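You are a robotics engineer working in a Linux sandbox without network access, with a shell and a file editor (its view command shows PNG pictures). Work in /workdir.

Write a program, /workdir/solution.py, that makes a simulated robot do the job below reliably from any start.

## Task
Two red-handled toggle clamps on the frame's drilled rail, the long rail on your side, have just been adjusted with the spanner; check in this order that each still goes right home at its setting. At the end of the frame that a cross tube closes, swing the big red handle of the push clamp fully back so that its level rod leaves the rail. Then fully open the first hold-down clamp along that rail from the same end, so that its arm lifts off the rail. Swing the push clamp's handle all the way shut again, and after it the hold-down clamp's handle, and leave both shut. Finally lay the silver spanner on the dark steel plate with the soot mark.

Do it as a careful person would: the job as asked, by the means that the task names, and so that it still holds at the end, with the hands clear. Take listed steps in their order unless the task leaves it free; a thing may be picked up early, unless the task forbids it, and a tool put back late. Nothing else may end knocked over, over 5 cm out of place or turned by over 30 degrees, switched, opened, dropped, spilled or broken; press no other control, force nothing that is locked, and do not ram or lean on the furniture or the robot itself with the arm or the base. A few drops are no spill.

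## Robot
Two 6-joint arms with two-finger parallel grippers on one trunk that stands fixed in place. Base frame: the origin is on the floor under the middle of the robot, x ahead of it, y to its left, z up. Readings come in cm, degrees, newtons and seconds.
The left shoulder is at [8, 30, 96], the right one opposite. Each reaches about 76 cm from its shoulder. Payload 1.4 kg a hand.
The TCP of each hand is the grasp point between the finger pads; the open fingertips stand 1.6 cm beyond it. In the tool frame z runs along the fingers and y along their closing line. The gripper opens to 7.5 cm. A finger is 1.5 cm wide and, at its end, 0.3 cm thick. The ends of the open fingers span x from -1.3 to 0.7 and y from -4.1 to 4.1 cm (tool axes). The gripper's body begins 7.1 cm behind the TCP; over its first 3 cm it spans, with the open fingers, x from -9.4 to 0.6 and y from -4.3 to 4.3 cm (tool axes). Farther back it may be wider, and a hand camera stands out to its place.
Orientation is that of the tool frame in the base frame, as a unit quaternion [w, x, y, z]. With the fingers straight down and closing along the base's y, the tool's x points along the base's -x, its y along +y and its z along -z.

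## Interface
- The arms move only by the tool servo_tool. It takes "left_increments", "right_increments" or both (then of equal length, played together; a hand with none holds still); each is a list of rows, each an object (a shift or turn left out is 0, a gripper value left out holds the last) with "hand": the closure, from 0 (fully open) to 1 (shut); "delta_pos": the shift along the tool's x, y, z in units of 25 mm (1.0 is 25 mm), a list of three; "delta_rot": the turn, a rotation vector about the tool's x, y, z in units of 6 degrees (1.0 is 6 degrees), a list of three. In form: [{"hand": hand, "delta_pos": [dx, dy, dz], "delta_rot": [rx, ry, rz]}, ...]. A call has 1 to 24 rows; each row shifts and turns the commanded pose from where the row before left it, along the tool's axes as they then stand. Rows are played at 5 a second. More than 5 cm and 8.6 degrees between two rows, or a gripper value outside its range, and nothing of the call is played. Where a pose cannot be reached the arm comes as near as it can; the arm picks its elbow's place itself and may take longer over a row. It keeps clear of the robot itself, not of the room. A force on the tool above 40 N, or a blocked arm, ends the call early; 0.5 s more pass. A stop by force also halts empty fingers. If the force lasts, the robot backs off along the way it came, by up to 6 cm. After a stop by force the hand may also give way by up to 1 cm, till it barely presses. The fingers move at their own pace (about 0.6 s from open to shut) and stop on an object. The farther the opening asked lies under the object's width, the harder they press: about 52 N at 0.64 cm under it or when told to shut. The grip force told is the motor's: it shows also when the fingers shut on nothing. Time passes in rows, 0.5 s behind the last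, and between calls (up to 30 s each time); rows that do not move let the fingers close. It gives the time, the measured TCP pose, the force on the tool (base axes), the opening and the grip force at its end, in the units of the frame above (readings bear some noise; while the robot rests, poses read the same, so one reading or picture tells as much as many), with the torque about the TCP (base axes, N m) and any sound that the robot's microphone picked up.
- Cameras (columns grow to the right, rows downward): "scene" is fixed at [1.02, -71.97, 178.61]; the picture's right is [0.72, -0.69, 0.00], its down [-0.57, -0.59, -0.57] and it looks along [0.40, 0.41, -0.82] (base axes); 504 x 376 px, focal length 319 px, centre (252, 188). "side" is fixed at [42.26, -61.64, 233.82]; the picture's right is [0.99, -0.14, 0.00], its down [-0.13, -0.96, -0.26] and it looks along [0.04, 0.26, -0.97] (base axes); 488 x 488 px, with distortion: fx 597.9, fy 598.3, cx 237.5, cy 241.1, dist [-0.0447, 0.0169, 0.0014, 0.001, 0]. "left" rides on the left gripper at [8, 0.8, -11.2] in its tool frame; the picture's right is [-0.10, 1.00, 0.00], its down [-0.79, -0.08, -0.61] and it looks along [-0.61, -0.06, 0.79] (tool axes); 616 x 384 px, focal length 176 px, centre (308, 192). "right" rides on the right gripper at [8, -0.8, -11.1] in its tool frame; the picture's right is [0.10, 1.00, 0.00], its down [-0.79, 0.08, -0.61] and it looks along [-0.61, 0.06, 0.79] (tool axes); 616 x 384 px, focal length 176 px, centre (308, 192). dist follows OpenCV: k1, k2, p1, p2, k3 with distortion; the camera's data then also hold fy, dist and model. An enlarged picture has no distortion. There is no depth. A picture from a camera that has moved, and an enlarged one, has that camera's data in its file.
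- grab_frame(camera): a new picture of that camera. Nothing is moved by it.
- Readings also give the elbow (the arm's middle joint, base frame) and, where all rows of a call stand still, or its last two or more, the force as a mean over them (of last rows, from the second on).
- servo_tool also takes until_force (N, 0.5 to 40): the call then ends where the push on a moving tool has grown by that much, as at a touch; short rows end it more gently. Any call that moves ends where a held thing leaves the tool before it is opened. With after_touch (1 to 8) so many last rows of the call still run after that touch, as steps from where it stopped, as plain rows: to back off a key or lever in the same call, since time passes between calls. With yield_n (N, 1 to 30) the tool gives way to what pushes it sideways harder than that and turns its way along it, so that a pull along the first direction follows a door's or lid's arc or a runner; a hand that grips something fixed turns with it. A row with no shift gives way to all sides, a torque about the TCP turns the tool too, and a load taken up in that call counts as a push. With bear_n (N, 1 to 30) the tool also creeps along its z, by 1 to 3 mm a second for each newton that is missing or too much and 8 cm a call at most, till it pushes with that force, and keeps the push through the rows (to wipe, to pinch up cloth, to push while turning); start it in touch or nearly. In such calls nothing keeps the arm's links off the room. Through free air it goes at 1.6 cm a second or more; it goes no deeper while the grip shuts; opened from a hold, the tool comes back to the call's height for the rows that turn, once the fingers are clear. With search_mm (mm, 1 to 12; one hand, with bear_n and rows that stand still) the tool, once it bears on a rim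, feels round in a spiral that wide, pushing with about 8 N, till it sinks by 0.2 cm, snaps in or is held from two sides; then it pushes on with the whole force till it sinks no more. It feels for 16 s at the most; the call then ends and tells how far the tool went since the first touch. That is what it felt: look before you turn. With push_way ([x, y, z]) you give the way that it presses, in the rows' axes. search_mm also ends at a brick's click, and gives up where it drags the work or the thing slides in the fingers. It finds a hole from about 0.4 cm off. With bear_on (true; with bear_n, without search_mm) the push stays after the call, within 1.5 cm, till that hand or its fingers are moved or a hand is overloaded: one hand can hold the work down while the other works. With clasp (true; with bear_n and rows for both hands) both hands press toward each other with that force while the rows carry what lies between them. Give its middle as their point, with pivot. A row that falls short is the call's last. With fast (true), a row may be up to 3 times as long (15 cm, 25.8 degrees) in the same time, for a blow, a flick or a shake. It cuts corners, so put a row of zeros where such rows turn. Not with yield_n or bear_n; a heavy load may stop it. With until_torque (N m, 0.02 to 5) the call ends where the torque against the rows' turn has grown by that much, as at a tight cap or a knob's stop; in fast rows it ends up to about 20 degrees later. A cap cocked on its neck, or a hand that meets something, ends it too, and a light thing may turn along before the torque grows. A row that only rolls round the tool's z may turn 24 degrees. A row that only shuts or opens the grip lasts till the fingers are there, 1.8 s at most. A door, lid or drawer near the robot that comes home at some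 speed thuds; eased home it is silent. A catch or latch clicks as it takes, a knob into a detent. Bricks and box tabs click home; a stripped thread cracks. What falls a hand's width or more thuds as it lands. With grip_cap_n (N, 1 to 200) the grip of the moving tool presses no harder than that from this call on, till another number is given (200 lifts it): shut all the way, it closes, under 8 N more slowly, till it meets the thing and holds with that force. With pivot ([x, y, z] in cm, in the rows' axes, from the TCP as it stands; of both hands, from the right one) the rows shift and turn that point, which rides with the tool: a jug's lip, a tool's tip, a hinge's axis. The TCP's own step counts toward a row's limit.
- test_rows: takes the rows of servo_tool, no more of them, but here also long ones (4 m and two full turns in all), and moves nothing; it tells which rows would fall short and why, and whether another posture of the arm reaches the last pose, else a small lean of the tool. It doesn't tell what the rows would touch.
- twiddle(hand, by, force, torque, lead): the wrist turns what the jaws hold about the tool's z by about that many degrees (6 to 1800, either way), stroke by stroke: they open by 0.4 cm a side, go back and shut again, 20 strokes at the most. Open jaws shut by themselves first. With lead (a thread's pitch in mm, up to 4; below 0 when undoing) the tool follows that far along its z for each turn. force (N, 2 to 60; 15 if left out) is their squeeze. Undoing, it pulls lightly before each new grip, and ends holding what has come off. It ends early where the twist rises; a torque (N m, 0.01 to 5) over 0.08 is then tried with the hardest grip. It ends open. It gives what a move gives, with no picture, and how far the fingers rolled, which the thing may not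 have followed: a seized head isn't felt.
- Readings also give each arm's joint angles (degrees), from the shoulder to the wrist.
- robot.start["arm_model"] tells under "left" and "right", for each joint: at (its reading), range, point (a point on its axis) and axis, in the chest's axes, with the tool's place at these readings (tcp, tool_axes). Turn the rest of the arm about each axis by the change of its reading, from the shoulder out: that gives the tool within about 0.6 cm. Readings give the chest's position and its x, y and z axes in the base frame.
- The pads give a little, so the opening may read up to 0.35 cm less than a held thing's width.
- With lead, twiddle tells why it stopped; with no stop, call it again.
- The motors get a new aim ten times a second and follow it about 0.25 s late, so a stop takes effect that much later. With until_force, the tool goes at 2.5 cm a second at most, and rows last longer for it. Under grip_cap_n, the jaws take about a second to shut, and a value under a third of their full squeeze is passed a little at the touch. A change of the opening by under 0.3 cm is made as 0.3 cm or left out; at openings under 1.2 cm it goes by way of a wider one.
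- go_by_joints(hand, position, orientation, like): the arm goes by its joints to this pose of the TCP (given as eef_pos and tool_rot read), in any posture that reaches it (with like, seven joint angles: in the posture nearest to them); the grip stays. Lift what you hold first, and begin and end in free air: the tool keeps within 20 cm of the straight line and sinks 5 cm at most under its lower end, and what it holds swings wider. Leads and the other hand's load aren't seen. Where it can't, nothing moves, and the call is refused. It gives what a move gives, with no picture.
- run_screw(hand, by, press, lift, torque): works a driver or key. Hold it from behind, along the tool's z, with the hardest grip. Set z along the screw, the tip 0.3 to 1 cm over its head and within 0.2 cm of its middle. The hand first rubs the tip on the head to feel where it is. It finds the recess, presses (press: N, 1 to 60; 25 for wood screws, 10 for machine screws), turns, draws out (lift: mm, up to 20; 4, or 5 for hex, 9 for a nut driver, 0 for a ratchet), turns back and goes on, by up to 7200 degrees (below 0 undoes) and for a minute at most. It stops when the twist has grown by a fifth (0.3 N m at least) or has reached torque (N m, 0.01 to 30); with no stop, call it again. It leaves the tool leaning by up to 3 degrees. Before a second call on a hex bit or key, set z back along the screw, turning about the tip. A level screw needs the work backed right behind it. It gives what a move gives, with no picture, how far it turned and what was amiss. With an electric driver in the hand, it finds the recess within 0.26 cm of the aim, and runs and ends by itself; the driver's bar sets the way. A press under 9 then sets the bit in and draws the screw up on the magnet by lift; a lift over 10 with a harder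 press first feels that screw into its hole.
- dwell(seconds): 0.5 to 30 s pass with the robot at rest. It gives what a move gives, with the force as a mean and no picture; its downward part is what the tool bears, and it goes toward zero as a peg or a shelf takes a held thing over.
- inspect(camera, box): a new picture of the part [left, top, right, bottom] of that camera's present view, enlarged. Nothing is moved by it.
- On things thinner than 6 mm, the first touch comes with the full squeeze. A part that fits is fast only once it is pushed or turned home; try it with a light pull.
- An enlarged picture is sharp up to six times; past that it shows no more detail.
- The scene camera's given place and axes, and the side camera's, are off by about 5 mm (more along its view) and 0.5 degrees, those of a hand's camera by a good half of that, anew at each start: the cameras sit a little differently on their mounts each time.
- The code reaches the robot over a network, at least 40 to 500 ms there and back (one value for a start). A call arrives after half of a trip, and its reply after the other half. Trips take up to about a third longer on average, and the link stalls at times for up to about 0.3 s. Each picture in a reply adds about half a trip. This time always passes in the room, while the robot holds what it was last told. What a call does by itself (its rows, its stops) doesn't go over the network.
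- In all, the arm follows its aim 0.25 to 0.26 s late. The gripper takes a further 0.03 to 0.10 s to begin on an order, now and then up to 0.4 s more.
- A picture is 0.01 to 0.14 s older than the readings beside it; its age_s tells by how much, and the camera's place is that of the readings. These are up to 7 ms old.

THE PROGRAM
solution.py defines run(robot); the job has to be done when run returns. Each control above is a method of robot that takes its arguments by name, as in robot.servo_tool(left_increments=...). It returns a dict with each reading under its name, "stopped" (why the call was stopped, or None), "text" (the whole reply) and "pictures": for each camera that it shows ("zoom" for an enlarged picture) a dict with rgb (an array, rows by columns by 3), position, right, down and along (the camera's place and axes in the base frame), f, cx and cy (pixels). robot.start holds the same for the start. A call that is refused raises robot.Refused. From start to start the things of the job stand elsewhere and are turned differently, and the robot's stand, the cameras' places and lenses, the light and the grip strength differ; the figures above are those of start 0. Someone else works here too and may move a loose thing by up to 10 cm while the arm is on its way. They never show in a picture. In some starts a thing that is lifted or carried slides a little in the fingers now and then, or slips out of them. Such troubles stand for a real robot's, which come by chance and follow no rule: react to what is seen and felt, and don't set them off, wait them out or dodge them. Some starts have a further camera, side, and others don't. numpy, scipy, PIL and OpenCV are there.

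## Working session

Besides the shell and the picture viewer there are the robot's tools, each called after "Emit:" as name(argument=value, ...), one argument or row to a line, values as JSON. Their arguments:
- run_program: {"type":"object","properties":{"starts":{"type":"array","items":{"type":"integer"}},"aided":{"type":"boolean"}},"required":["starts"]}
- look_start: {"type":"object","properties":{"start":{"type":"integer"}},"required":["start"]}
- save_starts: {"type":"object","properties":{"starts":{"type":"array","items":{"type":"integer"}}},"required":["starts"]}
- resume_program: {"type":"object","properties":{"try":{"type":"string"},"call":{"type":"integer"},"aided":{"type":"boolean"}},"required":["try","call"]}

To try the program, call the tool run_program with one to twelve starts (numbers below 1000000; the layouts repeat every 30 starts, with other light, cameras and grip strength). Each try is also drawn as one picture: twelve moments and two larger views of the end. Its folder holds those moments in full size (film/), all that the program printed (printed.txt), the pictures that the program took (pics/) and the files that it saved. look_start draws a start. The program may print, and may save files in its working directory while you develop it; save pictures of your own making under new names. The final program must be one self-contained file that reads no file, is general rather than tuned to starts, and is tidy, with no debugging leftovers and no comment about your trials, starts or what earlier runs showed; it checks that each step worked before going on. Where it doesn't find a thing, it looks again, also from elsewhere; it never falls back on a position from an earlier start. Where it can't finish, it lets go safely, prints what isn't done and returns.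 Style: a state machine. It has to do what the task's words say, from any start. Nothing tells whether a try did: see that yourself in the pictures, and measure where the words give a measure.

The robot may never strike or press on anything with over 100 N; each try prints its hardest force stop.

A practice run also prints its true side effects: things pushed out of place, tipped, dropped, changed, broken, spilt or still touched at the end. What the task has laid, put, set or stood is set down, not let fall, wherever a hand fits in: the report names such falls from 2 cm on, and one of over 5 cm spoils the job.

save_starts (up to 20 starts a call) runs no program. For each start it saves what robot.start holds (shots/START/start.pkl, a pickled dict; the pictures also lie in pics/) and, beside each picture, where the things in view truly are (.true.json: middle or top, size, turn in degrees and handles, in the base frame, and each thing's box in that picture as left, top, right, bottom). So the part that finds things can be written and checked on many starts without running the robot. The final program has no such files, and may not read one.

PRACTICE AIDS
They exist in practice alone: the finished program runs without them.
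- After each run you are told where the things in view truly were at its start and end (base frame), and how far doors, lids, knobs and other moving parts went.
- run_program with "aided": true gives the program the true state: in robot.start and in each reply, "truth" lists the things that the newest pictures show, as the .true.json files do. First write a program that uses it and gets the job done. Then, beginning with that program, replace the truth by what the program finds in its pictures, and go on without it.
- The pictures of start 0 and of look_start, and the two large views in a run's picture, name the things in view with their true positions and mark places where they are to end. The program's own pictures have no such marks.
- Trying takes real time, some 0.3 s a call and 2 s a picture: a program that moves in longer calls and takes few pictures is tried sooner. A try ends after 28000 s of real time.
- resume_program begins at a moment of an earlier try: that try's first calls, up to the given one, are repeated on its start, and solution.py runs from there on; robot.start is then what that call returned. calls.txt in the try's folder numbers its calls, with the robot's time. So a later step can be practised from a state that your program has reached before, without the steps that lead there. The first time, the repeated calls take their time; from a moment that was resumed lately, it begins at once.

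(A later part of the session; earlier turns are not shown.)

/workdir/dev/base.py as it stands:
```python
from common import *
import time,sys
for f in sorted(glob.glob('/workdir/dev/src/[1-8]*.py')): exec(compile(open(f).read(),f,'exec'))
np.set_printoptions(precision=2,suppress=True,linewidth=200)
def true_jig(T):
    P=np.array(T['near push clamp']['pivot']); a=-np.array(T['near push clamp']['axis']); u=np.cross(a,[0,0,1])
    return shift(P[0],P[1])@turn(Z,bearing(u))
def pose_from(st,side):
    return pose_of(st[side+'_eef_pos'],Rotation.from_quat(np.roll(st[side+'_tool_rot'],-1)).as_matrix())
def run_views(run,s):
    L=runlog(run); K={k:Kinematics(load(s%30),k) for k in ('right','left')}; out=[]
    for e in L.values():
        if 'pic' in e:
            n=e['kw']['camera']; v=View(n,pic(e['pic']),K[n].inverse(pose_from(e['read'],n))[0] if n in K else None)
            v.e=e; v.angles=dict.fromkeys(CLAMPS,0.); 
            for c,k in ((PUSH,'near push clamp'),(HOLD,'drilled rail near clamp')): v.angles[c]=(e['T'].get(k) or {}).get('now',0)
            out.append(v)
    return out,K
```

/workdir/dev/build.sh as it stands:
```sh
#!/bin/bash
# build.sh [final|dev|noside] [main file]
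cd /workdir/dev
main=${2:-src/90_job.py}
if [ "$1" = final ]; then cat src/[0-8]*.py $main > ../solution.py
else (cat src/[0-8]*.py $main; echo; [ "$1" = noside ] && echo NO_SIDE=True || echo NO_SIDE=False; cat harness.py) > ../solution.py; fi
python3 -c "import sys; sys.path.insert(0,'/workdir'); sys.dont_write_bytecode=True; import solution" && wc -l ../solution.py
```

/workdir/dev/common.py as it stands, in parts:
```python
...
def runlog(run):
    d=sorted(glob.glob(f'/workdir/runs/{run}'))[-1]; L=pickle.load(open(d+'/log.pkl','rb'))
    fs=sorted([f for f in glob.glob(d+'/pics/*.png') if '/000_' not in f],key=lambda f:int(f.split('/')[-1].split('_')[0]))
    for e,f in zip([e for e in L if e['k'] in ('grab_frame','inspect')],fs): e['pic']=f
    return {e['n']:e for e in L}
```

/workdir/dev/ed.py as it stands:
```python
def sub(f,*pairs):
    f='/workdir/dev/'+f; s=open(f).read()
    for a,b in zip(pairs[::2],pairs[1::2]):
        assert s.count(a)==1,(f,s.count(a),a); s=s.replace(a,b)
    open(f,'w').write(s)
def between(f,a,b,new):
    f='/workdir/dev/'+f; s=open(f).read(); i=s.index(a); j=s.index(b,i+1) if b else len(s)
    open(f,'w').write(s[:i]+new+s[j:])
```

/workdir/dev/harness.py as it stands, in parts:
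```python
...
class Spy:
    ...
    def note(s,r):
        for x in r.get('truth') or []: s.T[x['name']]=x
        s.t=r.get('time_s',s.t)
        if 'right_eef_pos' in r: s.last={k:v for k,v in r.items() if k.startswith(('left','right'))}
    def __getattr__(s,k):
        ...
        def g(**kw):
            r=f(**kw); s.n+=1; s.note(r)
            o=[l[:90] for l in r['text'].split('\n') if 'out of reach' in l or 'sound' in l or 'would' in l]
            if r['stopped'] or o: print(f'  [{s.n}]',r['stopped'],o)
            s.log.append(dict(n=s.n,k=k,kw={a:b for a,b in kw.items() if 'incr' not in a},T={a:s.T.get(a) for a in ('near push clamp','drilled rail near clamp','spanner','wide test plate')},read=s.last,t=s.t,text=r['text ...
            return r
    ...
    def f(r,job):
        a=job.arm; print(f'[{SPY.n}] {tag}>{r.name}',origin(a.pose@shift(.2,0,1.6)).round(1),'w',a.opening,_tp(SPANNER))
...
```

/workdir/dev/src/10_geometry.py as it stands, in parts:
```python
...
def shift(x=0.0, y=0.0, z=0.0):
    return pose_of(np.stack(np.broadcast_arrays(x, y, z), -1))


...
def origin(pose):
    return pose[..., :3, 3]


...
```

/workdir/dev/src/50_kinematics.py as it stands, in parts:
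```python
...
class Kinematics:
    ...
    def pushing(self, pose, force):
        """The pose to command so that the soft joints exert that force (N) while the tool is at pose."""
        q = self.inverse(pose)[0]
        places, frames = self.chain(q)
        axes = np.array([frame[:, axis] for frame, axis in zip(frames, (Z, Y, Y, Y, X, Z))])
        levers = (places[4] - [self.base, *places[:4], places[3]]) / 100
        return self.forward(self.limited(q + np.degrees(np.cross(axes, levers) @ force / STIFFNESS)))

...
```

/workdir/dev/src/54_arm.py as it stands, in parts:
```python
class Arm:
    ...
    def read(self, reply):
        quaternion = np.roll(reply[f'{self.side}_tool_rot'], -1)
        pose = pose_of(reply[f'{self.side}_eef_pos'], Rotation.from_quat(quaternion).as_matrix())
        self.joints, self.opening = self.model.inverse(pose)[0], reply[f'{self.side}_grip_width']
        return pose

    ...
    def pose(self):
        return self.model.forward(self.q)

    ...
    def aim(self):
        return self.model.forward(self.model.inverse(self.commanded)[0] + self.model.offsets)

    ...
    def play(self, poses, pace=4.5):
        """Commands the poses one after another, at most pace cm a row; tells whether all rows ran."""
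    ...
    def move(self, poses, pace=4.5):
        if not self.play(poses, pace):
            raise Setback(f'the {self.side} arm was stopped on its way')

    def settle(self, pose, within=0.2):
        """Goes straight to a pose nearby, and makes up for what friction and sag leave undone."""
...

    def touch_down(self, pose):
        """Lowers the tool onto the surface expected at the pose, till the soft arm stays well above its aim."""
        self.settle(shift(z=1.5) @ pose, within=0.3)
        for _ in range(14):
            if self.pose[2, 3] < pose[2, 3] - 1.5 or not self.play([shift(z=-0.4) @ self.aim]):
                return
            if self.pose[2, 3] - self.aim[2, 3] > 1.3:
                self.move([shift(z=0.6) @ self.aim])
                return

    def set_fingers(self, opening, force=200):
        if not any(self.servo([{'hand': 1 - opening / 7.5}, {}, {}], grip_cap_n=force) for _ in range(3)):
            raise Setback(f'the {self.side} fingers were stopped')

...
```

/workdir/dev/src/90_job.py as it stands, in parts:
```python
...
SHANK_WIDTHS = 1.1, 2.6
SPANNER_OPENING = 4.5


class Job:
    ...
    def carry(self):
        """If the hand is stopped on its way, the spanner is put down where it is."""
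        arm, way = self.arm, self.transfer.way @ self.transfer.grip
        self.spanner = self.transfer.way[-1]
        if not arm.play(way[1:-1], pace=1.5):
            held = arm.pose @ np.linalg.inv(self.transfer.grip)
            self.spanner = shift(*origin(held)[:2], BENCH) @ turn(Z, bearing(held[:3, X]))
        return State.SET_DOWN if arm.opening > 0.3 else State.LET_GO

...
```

```bash
cd /workdir/dev; python3 sm.py 022 | cut -c1-900; grep -A22 'transfer' ../runs/022_start21/printed.txt | tail -24 | cut -c1-170; grep -h -m1 swing ../runs/022_start{24,25,18}/printed.txt
```

```text
5: rP>115 rHb>10 rHbbb>28 rHb>62 rP>-0 rH>7 rH>-0 p.54 P.87 s.64 S.85 T[c0.91 l42 o4.0 s0] S.68 z-0.3 pick>C1.64 carr>S1.64 z-0.3 set_>L P.80*3 S.76 S.89 T[c0.76 l42 o4.0 s0] S.52 z-0.7 pick>C1.87 carr>S1.87 z-0.4 set_>L P.77*3 S.63 calls 307 time 498.0 cpu 23
18: rP>115 rH>17 rH>62 rP>-0 rHb>6 rH>-0 p.41*8 P.88 P.84 s.67 S.72 T[c0.47 l30 o-3.0 s0] S.66 z0.1 pick>C1.62 carr>S1.62 z0. set_>L P.67 S.75 calls 250 time 411.4 cpu 19
21: rP>115 rHb>11 rH>62 rPbb>5 rPbb>-0 rHb>6 rH>-0 p.76 P.82*3 s.70 S.81 T[c0.58 l12 o3.0 s0] S.42 z-0.7 pick>C1.84 carr>S1.82 z-0.7 set_>L P.72 S.80 T[c1.28 l42 o-2.0 s-22] S.67 z-0.5 pick>C1.63 carr>S1.63 z-0.4 set_>L P.74 S.71 T[c0.94 l42 o-5.5 s0] S.47 z-0.6 pick>C1.59 carr>S1.59 z-0.6 set_>L P.61 S.80 calls 353 time 539.2 cpu 27
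24: rP>99 rPbb>115 rH>8 rH>62 rP>-0 rHb>6 rH>-0 p.52 P.87 s.53 S.90 T[c0.29 l22 o0.0 s0] S.57 z-0. pick>C1.68 carr>S1.68 z-0.1 set_>L P.71 S.60 calls 275 time 425.3 cpu 19
25: rP>115 rH>16 rH>62 rP>-0 rH>7 rH>-0 p.92 P.79 s.54 S.55 T[c0.54 l0 o-3.0 s0] S.76 z-0.2 pick>C1.64 carr>S1.64 z-0.4 set_>L P.65 S.72 calls 238 time 376.9 cpu 18
26: rPbbbb>94 rPbbb>114 rH>6 rH>62 rPbbb>-0 rHbb>6 rH>-0 p.79 P.78 s.57 S.83 T[c1.53 l42 o5.5 s0] S.57 z-0.
   While picking up the spanner: the fingers missed the spanner's shank
 P.84 S.93 S.86 T[c0.88 l42 o4.0 s0] S.44 z0.1 pick>C1.85 carr>S1.85 z0. set_>L P.64 S.72 calls 297 time 519.5 cpu 25
[258] set_down>LET_GO [ 57.3 -34.2  75.3] w 1.82 ([55.7, -33.3, 76.3], -16.0, 1)
  [265] find plate right 0.72 [ 72.2 -19.5] 129 ([73.3, -19.9, 76.2], 127.0, 0)
  [268] find spanner right 0.80 [ 54.  -32.7] -15 ([55.7, -33.3, 76.3], -16.0, 0)
[268] t421 transfer c1.28 lean 42.0 off -2.0 skew -22.0 to [ 72.2 -19.5  76.4] -11.0
  [272] find spanner right 0.67 [ 54.  -33.5] -15 ([55.7, -33.3, 76.3], -16.0, 0)
  [284] touch [ 0.1 -0.  -0.5] [78.21, 78.18, 78.13, 78.07, 78.14] ([55.7, -33.3, 76.3], -16.0, 0)
[285] pick_up>CARRY [ 52.7 -32.4  75.6] w 1.63 ([56.3, -33.9, 76.3], -41.0, 1)
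[287] carry>SET_DOWN [ 69.2 -19.5  77.6] w 1.63 ([72.8, -20.2, 78.2], -14.0, 3)
  [301] touch [ 1.3  0.3 -0.4] [79.1, 79.09, 79.07, 79.04, 79.08] ([75.4, -19.5, 76.8], -12.0, 2)
[301] set_down>LET_GO [ 71.7 -18.8  76.1] w 1.63 ([75.4, -19.5, 76.8], -12.0, 2)
  [307] find plate right 0.74 [ 70.9 -19.9] 129 ([73.3, -19.9, 76.2], 127.0, 0)
  [310] find spanner right 0.71 [ 74.2 -19.7] -12 ([75.6, -19.4, 76.8], -12.0, 2)
[310] t478 transfer c0.94 lean 42.0 off -5.5 skew 0.0 to [ 70.9 -19.9  76.4] -11.0
  [313] find spanner right 0.47 [ 74.8 -19.7] -12 ([75.6, -19.4, 76.8], -12.0, 2)
  [325] touch [ 0.6  0.  -0.6] [78.83, 78.81, 78.8, 78.77, 78.81] ([75.6, -19.4, 76.8], -12.0, 2)
[326] pick_up>CARRY [ 69.4 -18.8  75.8] w 1.59 ([75.6, -19.8, 76.8], -11.0, 1)
[327] carry>SET_DOWN [ 64.7 -18.7  76.8] w 1.59 ([70.9, -19.2, 77.2], -10.0, 5)
  [340] touch [ 0.5  0.4 -0.6] [78.81, 78.76, 78.72, 78.72, 78.77] ([72.3, -19.1, 76.9], -10.0, 1)
[340] set_down>LET_GO [ 66.  -18.5  75.8] w 1.59 ([72.3, -19.1, 76.9], -10.0, 1)
  [347] find plate right 0.61 [ 70.7 -20.5] 120 ([72.0, -20.3, 76.2], 120.0, 0)
  [350] find spanner right 0.80 [ 70.9 -19. ] -9 ([72.3, -19.1, 76.7], -10.0, 2)
Both clamps were opened fully and are shut again; the spanner lies on the plate.
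END calls 353 time 539.2 cpu 27
                                                                                                                                                                          
  swing 2/1.1 4/1.1 9/1.1 15/1.1 21/1.1 27/1.1 33/1.1 39/1.1 45/1.1 51/1.1 57/1.1 62/1.1 67/1.1 72/1.1 77/1.1 81/1.1 85/1.1 89/1.1 93/1.1 95/1.1 97/1.1 98/1.1 98/1.1
  swing 3/1.2 7/1.2 14/1.2 19/1.2 25/1.2 31/1.2 37/1.2 43/1.2 49/1.2 56/1.2 62/1.2 68/1.2 73/1.2 79/1.2 84/1.2 90/1.2 99/1.2 115/1.2 115/1.2 115/1.2 115/1.2 115/1.2 115/1.2
  swing 2/1.2 6/1.2 11/1.2 16/1.2 22/1.2 28/1.2 34/1.2 40/1.2 47/1.2 53/1.2 59/1.2 65/1.2 71/1.2 76/1.2 82/1.2 87/1.2 92/1.2 107/1.1 115/1.2 115/1.2 115/1.2 115/1.2 115/1.2
```

```bash
cd /workdir/dev; python3 - <<'E'
import re,glob,numpy as np,collections
R=collections.defaultdict(list); H=[]
for d in sorted(glob.glob('../runs/01[789]_*')+glob.glob('../runs/02[02]_*')):
    k=0
    for l in open(d+'/printed.txt'):
        if m:=re.search(r'lean (\d+)',l): lean=int(m[1]); k=0
        if m:=re.search(r'touch \[(.*?)\]',l): v=np.array(m[1].split(),float); R[lean,k].append(round(float(np.hypot(*v[:2])),1)); k+=1
        if m:=re.search(r'carry>\w+ \[(.*?)\]',l): H.append(float(m[1].split()[2]))
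for k in sorted(R): print(k,R[k])
print(sorted(H))
from base import *
L=runlog('022_start21')
for n in range(285,304): e=L[n]; p=pose_from(e['read'],'right'); print(n,origin(p),np.degrees(np.arccos(-p[2,2])).round(1),e['read']['right_wrist_force'],e['T']['spanner']['centre'],e['T']['spanner']['foot_top_z'])
E
grep -B1 -A3 'transfer' ../runs/022_start26/printed.txt | head -6 | cut -c1-200;  grep -E 'swing|lever' ../runs/022_start26/printed.txt | cut -c1-250
```

```text
(0, 0) [0.1, 0.1, 0.1, 0.4, 0.1, 0.2, 0.1]
(0, 1) [0.1, 0.0, 0.0, 0.5, 0.3, 0.1, 0.1]
(12, 0) [0.2, 0.3, 0.2, 0.3, 0.1, 0.2, 0.1, 0.1]
(12, 1) [0.1, 0.3, 0.2, 0.2, 0.5, 0.4, 0.4, 0.3]
(22, 0) [0.2, 0.2, 0.1, 0.2, 0.1, 0.1, 0.1, 0.0]
(22, 1) [0.1, 0.8, 0.3, 0.2, 0.4, 0.3, 0.0, 0.0]
(30, 0) [0.1, 0.2, 0.1, 0.1, 0.1, 0.0, 0.1]
(30, 1) [0.8, 0.9, 0.8, 0.4, 1.0, 0.6, 0.2]
(36, 0) [0.1, 0.1, 0.2]
(36, 1) [0.8, 0.9, 0.9]
(42, 0) [0.2, 0.2, 0.1, 0.4, 0.0, 0.1, 0.1, 0.6, 0.1, 0.3, 0.1, 0.2]
(42, 1) [0.9, 1.0, 1.0, 1.1, 1.0, 1.4, 1.3, 0.6, 0.9, 0.9, 0.8]
[76.8, 77.4, 77.6, 77.6, 77.7, 77.9, 77.9, 78.1, 78.1, 78.2, 78.2, 78.2, 78.3, 78.4, 78.4, 78.5, 78.5, 78.6, 78.6, 78.6, 78.7, 78.7, 78.7, 78.8, 78.8, 78.8, 78.8, 78.9, 78.9, 78.9, 78.9, 78.9, 78.9, 78.9, 78.9, 78.9, 78.9, 79.0, 79.0, 79.0, 79.1, 79.2, 79.2, 79.8]
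285 [ 53.64 -31.71  78.26] 46.3 [-3.6, 0.5, 6.0] [56.3, -33.9, 76.3] [75.7, 77.0]
286 [ 65.67 -21.52  80.66] 43.4 [-2.3, -0.9, -1.1] [68.9, -22.8, 78.3] [77.2, 79.3]
287 [ 69.6  -18.92  80.63] 43.0 [-14.5, -3.3, -1.4] [72.8, -20.2, 78.2] [77.0, 79.3]
288 [ 70.45 -18.58  80.95] 45.0 [-10.8, -3.0, 0.3] [73.7, -19.9, 78.6] [77.8, 79.3]
289 [ 70.47 -18.52  80.46] 44.9 [-7.8, -2.3, 1.1] [73.7, -19.8, 78.1] [77.3, 78.8]
290 [ 70.69 -18.49  80.48] 45.4 [0.3, 0.1, 0.7] [73.9, -19.8, 78.1] [77.4, 78.8]
291 [ 70.56 -18.54  79.79] 45.0 [-12.5, -3.4, 1.4] [73.8, -19.8, 77.4] [76.7, 78.2]
292 [ 70.62 -18.49  79.41] 45.1 [2.0, 0.0, -0.5] [73.8, -19.8, 77.0] [76.3, 77.7]
293 [ 70.75 -18.45  79.29] 45.5 [8.1, 1.6, -0.9] [74.0, -19.7, 76.9] [76.2, 77.6]
294 [ 70.86 -18.47  79.21] 45.9 [7.1, 1.2, 0.9] [74.1, -19.7, 76.8] [76.0, 77.6]
295 [ 70.96 -18.42  79.14] 46.1 [-6.1, -1.7, 2.1] [74.2, -19.7, 76.8] [76.0, 77.6]
296 [ 71.17 -18.4   79.13] 46.6 [-6.2, -1.1, 2.6] [74.5, -19.6, 76.8] [76.0, 77.6]
297 [ 71.36 -18.34  79.1 ] 47.1 [-0.5, -0.7, 3.3] [74.7, -19.6, 76.8] [76.0, 77.6]
298 [ 71.58 -18.29  79.09] 47.7 [-0.3, -0.9, 3.1] [74.9, -19.5, 76.8] [76.0, 77.6]
299 [ 71.72 -18.27  79.07] 48.2 [-2.9, -1.5, 4.1] [75.1, -19.5, 76.8] [76.0, 77.6]
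300 [ 71.92 -18.24  79.04] 48.8 [-8.3, -2.5, 3.9] [75.4, -19.5, 76.8] [75.9, 77.6]
301 [ 71.91 -18.23  79.08] 48.8 [-12.0, -2.5, 2.3] [75.4, -19.5, 76.8] [75.9, 77.6]
302 [ 72.17 -18.31  79.2 ] 49.4 [12.8, 4.2, 0.3] [75.6, -19.4, 76.8] [75.9, 77.6]
303 [ 72.17 -18.36  79.22] 49.6 [0.6, -0.4, 0.2] [75.6, -19.4, 76.8] [75.9, 77.6]
  [229] find spanner right 0.83 [ 53.1 -36.1] 129 ([53.7, -35.7, 76.4], 127.0, 1)
[229] t404 transfer c1.53 lean 42.0 off 5.5 skew 0.0 to [ 74.1 -13.6  76.4] -155.0
  [233] find spanner right 0.57 [ 53.9 -36.8] 126 ([53.7, -35.7, 76.4], 127.0, 1)
  [241] touch [ 0.  -0.1 -0. ] [77.79, 77.55, 77.51, 77.47, 77.53] ([62.0, -31.7, 76.5], 108.0, 1)
While picking up the spanner: the fingers missed the spanner's shank
--
  swing 5/1.2 11/1.2 18/1.2 25/1.2 32/1.2 38/1.2 44/1.2 49/1.2 55/1.2 60/1.2 65/1.2 70/1.2 75/1.2 80/1.2 84/1.2 87/1.2 90/1.2 92/1.2 93/1.2 94/1.2
  swing 97/1.1 98/1.1 104/1.1 114/1.1 115/1.1 115/1.1 115/1.1 115/1.1 115/1.1 114/1.1
  lever_over -0/0.8 6/0.8 11/0.8 15/0.8
  swing 7/1.8 7/1.8 8/1.8 16/1.8 22/1.8 31/1.8 40/1.8 48/1.8 55/1.8 62/1.8 62/1.8 62/1.8
  swing 113/1.1 111/1.1 107/1.1 102/1.1 97/1.1 92/1.1 86/1.1 81/1.2 74/1.2 69/1.2 62/1.2 56/1.2 49/1.2 42/1.2 35/1.2 26/1.2 18/1.1 8/1.1 0/1.1 -0/1.1 -0/1.1 -0/1.1 -0/1.1 -0/1.1 -0/1.1 -0/1.1
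  swing 61/1.7 59/1.7 56/1.7 52/1.7 46/1.7 40/1.7 32/1.7 26/1.7 20/1.7 6/1.7 6/1.7 6/1.7 6/1.7
  lever_over 6/0.8 -0/0.8 -0/0.9 -0/1.1
```

```bash
cd /workdir/dev; python3 - <<'E'
from ed import *
between('src/54_arm.py','    def touch_down','    def set_fingers','''    def touch_down(self, pose):
        """Lowers the tool onto the surface expected at the pose, till the soft arm no longer follows its aim."""
        self.settle(shift(z=1.5) @ pose, within=0.3)
        heights = []
        while len(heights) < 14 and self.play([shift(z=-0.4) @ self.aim]):
            heights.append(self.pose[2, 3] - pose[2, 3])
            landed = len(heights) > 3 and heights[-4] - 0.35 < heights[-1] < 0.7
            if landed or heights[-1] < -1.5 or self.pose[2, 3] - self.aim[2, 3] > 1.3:
                self.move([shift(z=0.4) @ self.aim])
                return

''')
sub('src/90_job.py','arm.play(way[1:-1], pace=1.5)','arm.play([arm.model.pushing(pose, (0, 0, SPANNER_WEIGHT)) for pose in way[1:-1]], pace=1.5)',
'SPANNER_OPENING = 4.5\n','SPANNER_OPENING = 4.5\nSPANNER_WEIGHT = 1.2  # N\n')
sub('harness.py','''r=f(**kw); s.n+=1; s.note(r)
''','''r=f(**kw); s.n+=1; s.note(r)
            if BLIND and kw.get('camera') in('scene','side'):
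                for p in r['pictures'].values(): p['rgb']=np.full_like(p['rgb'],90)
''')
s=open('build.sh').read().replace('cat harness.py','[ "$1" = blind ] && echo BLIND=True || echo BLIND=False; cat harness.py'); open('build.sh','w').write(s)
E
./build.sh blind
```

```text
1488 ../solution.py
```

Emit:
run_program(
  starts=[30,35,47,51],
  aided=true,
)

```text
start 30: the program ran to its end; ended at 650 s after 322 calls; force stops 0; side effects: none; picture: runs/023_start30/film.png
truly, at the start (base frame, cm): near push clamp middle [65.7, -32.6, 95.4], turned to -0.0 degrees (shut 0.0, open 115.0); drilled rail near clamp middle [66.3, -4.6, 96.2], turned to -0.0 degrees (shut 0.0, open 62.0); spanner middle [22.7, -53.3, 76.4], turned 79.0 degrees; wide test plate middle [67.5, -46.3, 76.2], turned -32.0 degrees; far push clamp middle [65.7, 19.8, 95.4], turned to -0.0 degrees (shut 0.0, open 115.0); near push clamp plunger middle [68.4, -32.6, 91.2], slid to 0.04 (shut 0.0, open 3.0); far push clamp plunger middle [68.4, 19.8, 91.2], slid to 0.04 (shut 0.0, open 3.0); drilled rail far clamp middle [66.3, 45.6, 96.2], turned to -0.0 degrees (shut 0.0, open 62.0); tape measure middle [13.0, -53.0, 79.3], turned 30.0 degrees; drilled steel rail middle [76.6, 40.5, 91.0], turned 0.0 degrees; drilled rail far clamp bar middle [75.4, 45.6, 96.7], turned to 0.0 degrees (shut 0.0, open 90.0); anti-spatter spray trigger middle [4.9, -53.0, 94.0], turned to -0.0 degrees (shut 0.0, open 20.0); rubber mallet middle [32.0, -71.0, 78.9], turned 0.0 degrees; degreaser spray trigger middle [13.1, -63.5, 94.0], turned to -0.0 degrees (shut 0.0, open 20.0); drilled rail near clamp bar middle [75.1, -4.6, 96.2], turned to 0.0 degrees (shut 0.0, open 90.0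)
truly, at the end (base frame, cm): near push clamp middle [65.7, -32.6, 95.4], turned to -0.0 degrees (shut 0.0, open 115.0); drilled rail near clamp middle [66.3, -4.6, 96.2], turned to -0.0 degrees (shut 0.0, open 62.0); spanner middle [22.7, -53.3, 76.4], turned 79.0 degrees; wide test plate middle [67.5, -46.3, 76.2], turned -32.0 degrees; drilled rail far clamp middle [66.3, 45.6, 96.2], turned to -0.0 degrees (shut 0.0, open 62.0); anti-spatter spray trigger middle [4.9, -53.0, 94.0], turned to -0.0 degrees (shut 0.0, open 20.0); near push clamp plunger middle [68.4, -32.6, 91.2], slid to 0.04 (shut 0.0, open 3.0); degreaser spray trigger middle [13.1, -63.5, 94.0], turned to -0.0 degrees (shut 0.0, open 20.0)
truly, parts that move: near push clamp turns from 0 (shut) to 115 (open) degrees: -0 at the start, -0 to 115 on the way, -0 at the end; drilled rail near clamp turns from 0 (shut) to 62 (open) degrees: -0 at the start, -0 to 62 on the way, -0 at the end; far push clamp turns from 0 (shut) to 115 (open) degrees: -0 at the start, -0 to -0 on the way, -0 at the end; near push clamp plunger slides from 0 (shut) to 30 (open) mm: 0.4 at the start, 0.4 to 30 on the way, 0.4 at the end; far push clamp plunger slides from 0 (shut) to 30 (open) mm: 0.4 at the start, 0.4 to 0.4 on the way, 0.4 at the end; drilled rail far clamp turns from 0 (shut) to 62 (open) degrees: -0 at the start, -0 to -0 on the way, -0 at the end; drilled rail far clamp bar turns from 0 (shut) to 90 (open) degrees: 0 at the start, 0 to 0 on the way, 0 at the end; anti-spatter spray trigger turns from 0 (shut) to 20 (open) degrees: -0 at the start, -0 to -0 on the way, -0 at the end

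start 35: the program ran to its end; ended at 467 s after 297 calls; force stops 0; side effects: none; picture: runs/023_start35/film.png
truly, at the start (base frame, cm): near push clamp middle [62.4, 9.3, 95.4], turned to -0.0 degrees (shut 0.0, open 115.0); drilled rail near clamp middle [43.0, 29.5, 96.2], turned to -0.0 degrees (shut 0.0, open 62.0); spanner middle [58.3, -22.3, 76.5], turned -119.0 degrees; wide test plate middle [75.0, -8.8, 76.2], turned 138.0 degrees; tape measure middle [39.6, -42.4, 79.3], turned 75.0 degrees; drilled rail near clamp bar middle [49.3, 35.7, 96.2], turned to 0.0 degrees (shut 0.0, open 90.0); anti-spatter spray trigger middle [33.8, -48.1, 94.0], turned to -0.0 degrees (shut 0.0, open 20.0); degreaser spray trigger middle [47.1, -49.8, 94.0], turned to -0.0 degrees (shut 0.0, open 20.0); anti-spatter spray middle [32.5, -50.9, 87.2], turned -115.0 degrees; degreaser spray middle [44.9, -52.0, 87.2], turned -135.0 degrees; near push clamp plunger middle [64.3, 11.2, 91.2], slid to 0.04 (shut 0.0, open 3.0); far push clamp middle [25.4, 46.3, 95.4], turned to -0.0 degrees (shut 0.0, open 115.0); far push clamp plunger middle [27.3, 48.2, 91.2], slid to 0.04 (shut 0.0, open 3.0); rubber mallet middle [65.8, -41.7, 78.9], turned 45.0 degrees; end tube clamp middle [70.1, 33.1, 96.2], turned to -0.0 degrees (shut 0.0, open 62.0); shop rag middle [53.0, -63.9, 76.3], its own corners [[53.5, -74.7, 76.3], [63.3, -63.6, 76.3], [52.5, -53.6, 76.6], [42.7, -64.6, 76.3]], 100% lying open
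truly, at the end (base frame, cm): near push clamp middle [62.4, 9.3, 95.4], turned to -0.0 degrees (shut 0.0, open 115.0); drilled rail near clamp middle [43.0, 29.5, 96.2], turned to -0.0 degrees (shut 0.0, open 62.0); spanner middle [58.3, -22.3, 76.5], turned -119.0 degrees; wide test plate middle [75.0, -8.8, 76.2], turned 138.0 degrees; far push clamp middle [25.4, 46.3, 95.4], turned to -0.0 degrees (shut 0.0, open 115.0); drilled rail far clamp middle [7.5, 65.0, 96.2], turned to -0.0 degrees (shut 0.0, open 62.0); anti-spatter spray trigger middle [33.8, -48.1, 94.0], turned to -0.0 degrees (shut 0.0, open 20.0); drilled rail far clamp bar middle [14.0, 71.4, 96.7], turned to 0.0 degrees (shut 0.0, open 90.0); far push clamp plunger middle [27.3, 48.2, 91.2], slid to 0.04 (shut 0.0, open 3.0); drilled steel rail middle [18.4, 68.7, 91.0], turned 45.0 degrees; cross tube clamp middle [33.9, 70.4, 96.2], turned to -0.0 degrees (shut 0.0, open 62.0); cross tube clamp bar middle [40.2, 64.2, 96.2], turned to 0.0 degrees (shut 0.0, open 90.0); anti-spatter spray middle [32.5, -50.9, 87.2], turned -115.0 degrees; plain cross tube middle [41.6, 62.5, 91.0], turned 45.0 degrees; degreaser spray trigger middle [47.1, -49.8, 94.0], turned to -0.0 degrees (shut 0.0, open 20.0); degreaser spray middle [44.9, -52.0, 87.2], turned -135.0 degrees
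truly, parts that move: near push clamp turns from 0 (shut) to 115 (open) degrees: -0 at the start, -0 to -0 on the way, -0 at the end; drilled rail near clamp turns from 0 (shut) to 62 (open) degrees: -0 at the start, -0 to -0 on the way, -0 at the end; drilled rail near clamp bar turns from 0 (shut) to 90 (open) degrees: 0 at the start, 0 to 0 on the way, 0 at the end; anti-spatter spray trigger turns from 0 (shut) to 20 (open) degrees: -0 at the start, -0 to -0 on the way, -0 at the end; degreaser spray trigger turns from 0 (shut) to 20 (open) degrees: -0 at the start, -0 to -0 on the way, -0 at the end; near push clamp plunger slides from 0 (shut) to 30 (open) mm: 0.4 at the start, 0.4 to 0.4 on the way, 0.4 at the end; far push clamp turns from 0 (shut) to 115 (open) degrees: -0 at the start, -0 to -0 on the way, -0 at the end; far push clamp plunger slides from 0 (shut) to 30 (open) mm: 0.4 at the start, 0.4 to 0.4 on the way, 0.4 at the end

start 47: the program ran to its end; ended at 370 s after 284 calls; force stops 0; side effects: none; picture: runs/023_start47/film.png
truly, at the start (base frame, cm): near push clamp middle [55.7, -27.6, 95.4], turned to -0.0 degrees (shut 0.0, open 115.0); drilled rail near clamp middle [56.3, 0.4, 96.2], turned to -0.0 degrees (shut 0.0, open 62.0); spanner middle [22.9, -46.4, 76.5], turned -41.0 degrees; wide test plate middle [56.8, -42.2, 76.2], turned -7.0 degrees; far push clamp middle [55.7, 24.8, 95.4], turned to -0.0 degrees (shut 0.0, open 115.0); near push clamp plunger middle [58.4, -27.6, 91.2], slid to 0.04 (shut 0.0, open 3.0); far push clamp plunger middle [58.4, 24.8, 91.2], slid to 0.04 (shut 0.0, open 3.0); drilled rail far clamp middle [56.3, 50.6, 96.2], turned to -0.0 degrees (shut 0.0, open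 62.0); drilled steel rail middle [66.6, 45.5, 91.0], turned 0.0 degrees; drilled rail far clamp bar middle [65.4, 50.6, 96.7], turned to 0.0 degrees (shut 0.0, open 90.0); rubber mallet middle [22.0, -66.0, 78.9], turned 0.0 degrees; long flat bar middle [49.0, -66.0, 76.3], turned -3.0 degrees; plain cross tube middle [78.6, 24.8, 91.0], turned 0.0 degrees; end tube clamp bar middle [78.0, -25.0, 96.2], turned to 0.0 degrees (shut 0.0, open 90.0); drilled rail near clamp bar middle [65.1, 0.4, 96.2], turned to 0.0 degrees (shut 0.0, open 90.0); cross tube clamp bar middle [78.8, 27.0, 96.2], turned to 0.0 degrees (shut 0.0, open 90.0)
truly, at the end (base frame, cm): near push clamp middle [55.7, -27.6, 95.4], turned to -0.0 degrees (shut 0.0, open 115.0); drilled rail near clamp middle [56.3, 0.4, 96.2], turned to -0.0 degrees (shut 0.0, open 62.0); spanner middle [22.9, -46.4, 76.5], turned -41.0 degrees; wide test plate middle [56.8, -42.2, 76.2], turned -7.0 degrees; degreaser spray trigger middle [3.1, -58.5, 94.0], turned to -0.0 degrees (shut 0.0, open 20.0); far push clamp middle [55.7, 24.8, 95.4], turned to -0.0 degrees (shut 0.0, open 115.0); anti-spatter spray trigger middle [-5.1, -48.0, 94.0], turned to -0.0 degrees (shut 0.0, open 20.0); far push clamp plunger middle [58.4, 24.8, 91.2], slid to 0.04 (shut 0.0, open 3.0); degreaser spray middle [0.0, -58.5, 87.2], turned -180.0 degrees; drilled rail far clamp middle [56.3, 50.6, 96.2], turned to -0.0 degrees (shut 0.0, open 62.0); tape measure middle [3.0, -48.0, 79.3], turned 30.0 degrees; rubber mallet middle [22.0, -66.0, 78.9], turned 0.0 degrees; anti-spatter spray middle [-8.0, -49.0, 87.2], turned -160.0 degrees; drilled rail far clamp bar middle [65.4, 50.6, 96.7], turned to 0.0 degrees (shut 0.0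, open 90.0); paint marker middle [23.0, -76.0, 76.9], turned 10.0 degrees; drilled steel rail middle [66.6, 45.5, 91.0], turned 0.0 degrees
truly, parts that move: near push clamp turns from 0 (shut) to 115 (open) degrees: -0 at the start, -0 to -0 on the way, -0 at the end; drilled rail near clamp turns from 0 (shut) to 62 (open) degrees: -0 at the start, -0 to -0 on the way, -0 at the end; far push clamp turns from 0 (shut) to 115 (open) degrees: -0 at the start, -0 to -0 on the way, -0 at the end; near push clamp plunger slides from 0 (shut) to 30 (open) mm: 0.4 at the start, 0.4 to 0.4 on the way, 0.4 at the end; far push clamp plunger slides from 0 (shut) to 30 (open) mm: 0.4 at the start, 0.4 to 0.4 on the way, 0.4 at the end; drilled rail far clamp turns from 0 (shut) to 62 (open) degrees: -0 at the start, -0 to -0 on the way, -0 at the end; drilled rail far clamp bar turns from 0 (shut) to 90 (open) degrees: 0 at the start, 0 to 0 on the way, 0 at the end; end tube clamp bar turns from 0 (shut) to 90 (open) degrees: 0 at the start, 0 to 0 on the way, 0 at the end

start 51: the program ran to its end; ended at 589 s after 337 calls; force stops 0; side effects: none; picture: runs/023_start51/film.png
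truly, at the start (base frame, cm): near push clamp middle [69.5, 9.3, 95.4], turned to -0.0 degrees (shut 0.0, open 115.0); drilled rail near clamp middle [50.1, 29.5, 96.2], turned to -0.0 degrees (shut 0.0, open 62.0); spanner middle [53.9, -34.8, 76.3], turned -14.0 degrees; wide test plate middle [73.3, -19.9, 76.2], turned 127.0 degrees; tape measure middle [46.7, -42.4, 79.3], turned 75.0 degrees; far push clamp middle [32.4, 46.3, 95.4], turned to -0.0 degrees (shut 0.0, open 115.0); far push clamp plunger middle [34.4, 48.2, 91.2], slid to 0.04 (shut 0.0, open 3.0); anti-spatter spray trigger middle [40.9, -48.1, 94.0], turned to -0.0 degrees (shut 0.0, open 20.0); anti-spatter spray middle [39.6, -50.9, 87.2], turned -115.0 degrees; degreaser spray trigger middle [54.1, -49.8, 94.0], turned to -0.0 degrees (shut 0.0, open 20.0); degreaser spray middle [52.0, -52.0, 87.2], turned -135.0 degrees; drilled rail near clamp bar middle [56.4, 35.7, 96.2], turned to 0.0 degrees (shut 0.0, open 90.0); plain cross tube middle [48.6, 62.5, 91.0], turned 45.0 degrees; cross tube clamp bar middle [47.2, 64.2, 96.2], turned to 0.0 degrees (shut 0.0, open 90.0); drilled steel rail middle [25.5, 68.7, 91.0], turned 45.0 degrees; drilled rail far clamp middle [14.6, 65.0, 96.2], turned to -0.0 degrees (shut 0.0, open 62.0)
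truly, at the end (base frame, cm): near push clamp middle [69.5, 9.3, 95.4], turned to -0.0 degrees (shut 0.0, open 115.0); drilled rail near clamp middle [50.1, 29.5, 96.2], turned to -0.0 degrees (shut 0.0, open 62.0); spanner middle [53.9, -34.8, 76.3], turned -14.0 degrees; wide test plate middle [73.3, -19.9, 76.2], turned 127.0 degrees; far push clamp middle [32.4, 46.3, 95.4], turned to -0.0 degrees (shut 0.0, open 115.0); far push clamp plunger middle [34.4, 48.2, 91.2], slid to 0.04 (shut 0.0, open 3.0); anti-spatter spray trigger middle [40.9, -48.1, 94.0], turned to -0.0 degrees (shut 0.0, open 20.0); drilled rail far clamp middle [14.6, 65.0, 96.2], turned to -0.0 degrees (shut 0.0, open 62.0); cross tube clamp bar middle [47.2, 64.2, 96.2], turned to 0.0 degrees (shut 0.0, open 90.0); drilled rail near clamp bar middle [56.4, 35.7, 96.2], turned to 0.0 degrees (shut 0.0, open 90.0); cross tube clamp middle [41.0, 70.4, 96.2], turned to -0.0 degrees (shut 0.0, open 62.0); drilled rail far clamp bar middle [21.0, 71.4, 96.7], turned to 0.0 degrees (shut 0.0, open 90.0); drilled steel rail middle [25.5, 68.7, 91.0], turned 45.0 degrees; plain cross tube middle [48.6, 62.5, 91.0], turned 45.0 degrees; degreaser spray trigger middle [54.1, -49.8, 94.0], turned to -0.0 degrees (shut 0.0, open 20.0); anti-spatter spray middle [39.6, -50.9, 87.2], turned -115.0 degrees
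truly, parts that move: near push clamp turns from 0 (shut) to 115 (open) degrees: -0 at the start, -0 to 115 on the way, -0 at the end; drilled rail near clamp turns from 0 (shut) to 62 (open) degrees: -0 at the start, -0 to 62 on the way, -0 at the end; far push clamp turns from 0 (shut) to 115 (open) degrees: -0 at the start, -0 to -0 on the way, -0 at the end; far push clamp plunger slides from 0 (shut) to 30 (open) mm: 0.4 at the start, 0.4 to 0.4 on the way, 0.4 at the end; anti-spatter spray trigger turns from 0 (shut) to 20 (open) degrees: -0 at the start, -0 to -0 on the way, -0 at the end; degreaser spray trigger turns from 0 (shut) to 20 (open) degrees: -0 at the start, -0 to -0 on the way, -0 at the end; drilled rail near clamp bar turns from 0 (shut) to 90 (open) degrees: 0 at the start, -0.1 to 90 on the way, 0 at the end; cross tube clamp bar turns from 0 (shut) to 90 (open) degrees: 0 at the start, 0 to 0 on the way, 0 at the end
```

```bash
cd /workdir/dev; ls src; wc -l src/*; ls /workdir/runs | tail -20; python3 sm.py 023
```

```text
00_about.py
10_geometry.py
15_errors.py
20_cell.py
30_view.py
32_fit.py
40_bench.py
50_kinematics.py
52_room.py
54_arm.py
60_strokes.py
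65_transfer.py
70_cell.py
90_job.py
    6 src/00_about.py
   86 src/10_geometry.py
    4 src/15_errors.py
   83 src/20_cell.py
   78 src/30_view.py
  130 src/32_fit.py
   90 src/40_bench.py
   98 src/50_kinematics.py
   56 src/52_room.py
   94 src/54_arm.py
   95 src/60_strokes.py
  125 src/65_transfer.py
  300 src/70_cell.py
  172 src/90_job.py
 1417 total
019_start9
020_start17
020_start18
020_start19
020_start20
020_start22
020_start23
020_start24
020_start27
021_start0
022_start18
022_start21
022_start24
022_start25
022_start26
022_start5
023_start30
023_start35
023_start47
023_start51
30:
   While finding the clamps: no pattern of red grips is in sight

   While finding the clamps: no pattern of red grips is in sight

   While finding the clamps: no pattern of red grips is in sight

   While finding the clamps: no pattern of red grips is in sight
 rP>115>(right 115±0.5 m0.95) rH>17>(right 16±0.8 m0.71) rH>62>(right 61±0.9 m0.76) rP>-0>(right -1±0.6 m0.98) rHbb>7>(right 8±0.6 m0.92) rH>-0>(right -0±0.8 m0.93) p.00*64 p.00*64 P.61*72 P.62*70 s.00*23 s.00*23 S.43*17 S.50*18 S.37*28 S.71
   While finding the spanner and the plate: the hand cannot bring the spanner to the plate
 P.63*70 S.82
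   While finding the spanner and the plate: the hand cannot bring the spanner to the plate
 P.63*72 S.82
   While finding the spanner and the plate: the hand cannot bring the spanner to the plate
 P.62*70 S.80
   While finding the spanner and the plate: the hand cannot bring the spanner to the plate
 P.63*72 S.82
   While finding the spanner and the plate: the hand cannot bring the spanner to the plate
 P.62*71 S.80
   While finding the spanner and the plate: the hand cannot bring the spanner to the plate
 P.63*70 S.83
   While finding the spanner and the plate: the hand cannot bring the spanner to the plate
 P.62*70 S.83
   While finding the spanner and the plate: the hand cannot bring the spanner to the plate
 P.63*72 S.80
   While finding the spanner and the plate: the hand cannot bring the spanner to the plate

   Not done: laying the spanner on the plate; taking the hands away
 calls 322 time 649.8 cpu 83
35:
   While finding the clamps: no pattern of red grips is in sight

   While calibrating the cameras: the left hand's camera does not show the clamps where they should be

   While calibrating the cameras: the left hand's camera does not show the clamps where they should be

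   While calibrating the cameras: the left hand's camera does not show the clamps where they should be

   While calibrating the cameras: the left hand's camera does not show the clamps where they should be

   While calibrating the cameras: the left hand's camera does not show the clamps where they should be

   While calibrating the cameras: the left hand's camera does not show the clamps where they should be

   While calibrating the cameras: the left hand's camera does not show the clamps where they should be

   While calibrating the cameras: the left hand's camera does not show the clamps where they should be

   While calibrating the cameras: the left hand's camera does not show the clamps where they should be

   Not done: opening the push clamp; opening the hold-down clamp; shutting the push clamp; shutting the hold-down clamp; laying the s
 calls 297 time 466.8 cpu 34
47:
   While finding the clamps: no pattern of red grips is in sight

   While calibrating the cameras: the left hand's camera does not show the clamps where they should be

   While calibrating the cameras: the left hand's camera does not show the clamps where they should be

   While calibrating the cameras: the left hand's camera does not show the clamps where they should be

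   While calibrating the cameras: the left hand's camera does not show the clamps where they should be

   While calibrating the cameras: the left hand's camera does not show the clamps where they should be

   While calibrating the cameras: the left hand's camera does not show the clamps where they should be

   While calibrating the cameras: the left hand's camera does not show the clamps where they should be

   While calibrating the cameras: the left hand's camera does not show the clamps where they should be

   While calibrating the cameras: the left hand's camera does not show the clamps where they should be

   Not done: opening the push clamp; opening the hold-down clamp; shutting the push clamp; shutting the hold-down clamp; laying the s
 calls 284 time 369.7 cpu 35
51:
   While finding the clamps: no pattern of red grips is in sight

   While finding the clamps: no pattern of red grips is in sight
 rPbbb>98>(right 98±0.5 m0.95) rPbbb>114>(right 115±0.4 m0.95) rHb>12>(right 12±0.7 m0.94) rH>62>(right 62±0.8 m0.76) rPbb>-0>(right -2±0.9 m0.80) rH>7>(right 8±1.1 m0.81) rH>-0>(right 1±1.0 m0.53)>(right 0±0.7 m0.94) p.00*43 p.00*43 P.61*48 P.63*50 s.00*24 s.00*24
     [269] None ['right hand out of reach, approached as far as the arm can: row 1 (row 1: joint 4 at its en']

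   While finding the spanner and the plate: the right arm was stopped on its way
 P.64*50 s.00*24 s.00*24 S.49*22 S.42*26 S.43*19 S.84
   While finding the spanner and the plate: the hand cannot bring the spanner to the plate
 P.62*47 P.65*49 S.86
   While finding the spanner and the plate: the hand cannot bring the spanner to the plate
 P.62*47 S.84
   While finding the spanner and the plate: the hand cannot bring the spanner to the plate
 P.64*49 S.83
   While finding the spanner and the plate: the hand cannot bring the spanner to the plate
 P.62*47 S.86
   While finding the spanner and the plate: the hand cannot bring the spanner to the plate
 P.64*49 S.85
   While finding the spanner and the plate: the hand cannot bring the spanner to the plate
 P.61*47 S.86
   While finding the spanner and the plate: the hand cannot bring the spanner to the plate
 P.62*50 S.83
   While finding the spanner and the plate: the hand cannot bring the spanner to the plate

   Not done: laying the spanner on the plate; taking the hands away
 calls 337 time 588.7 cpu 52
```

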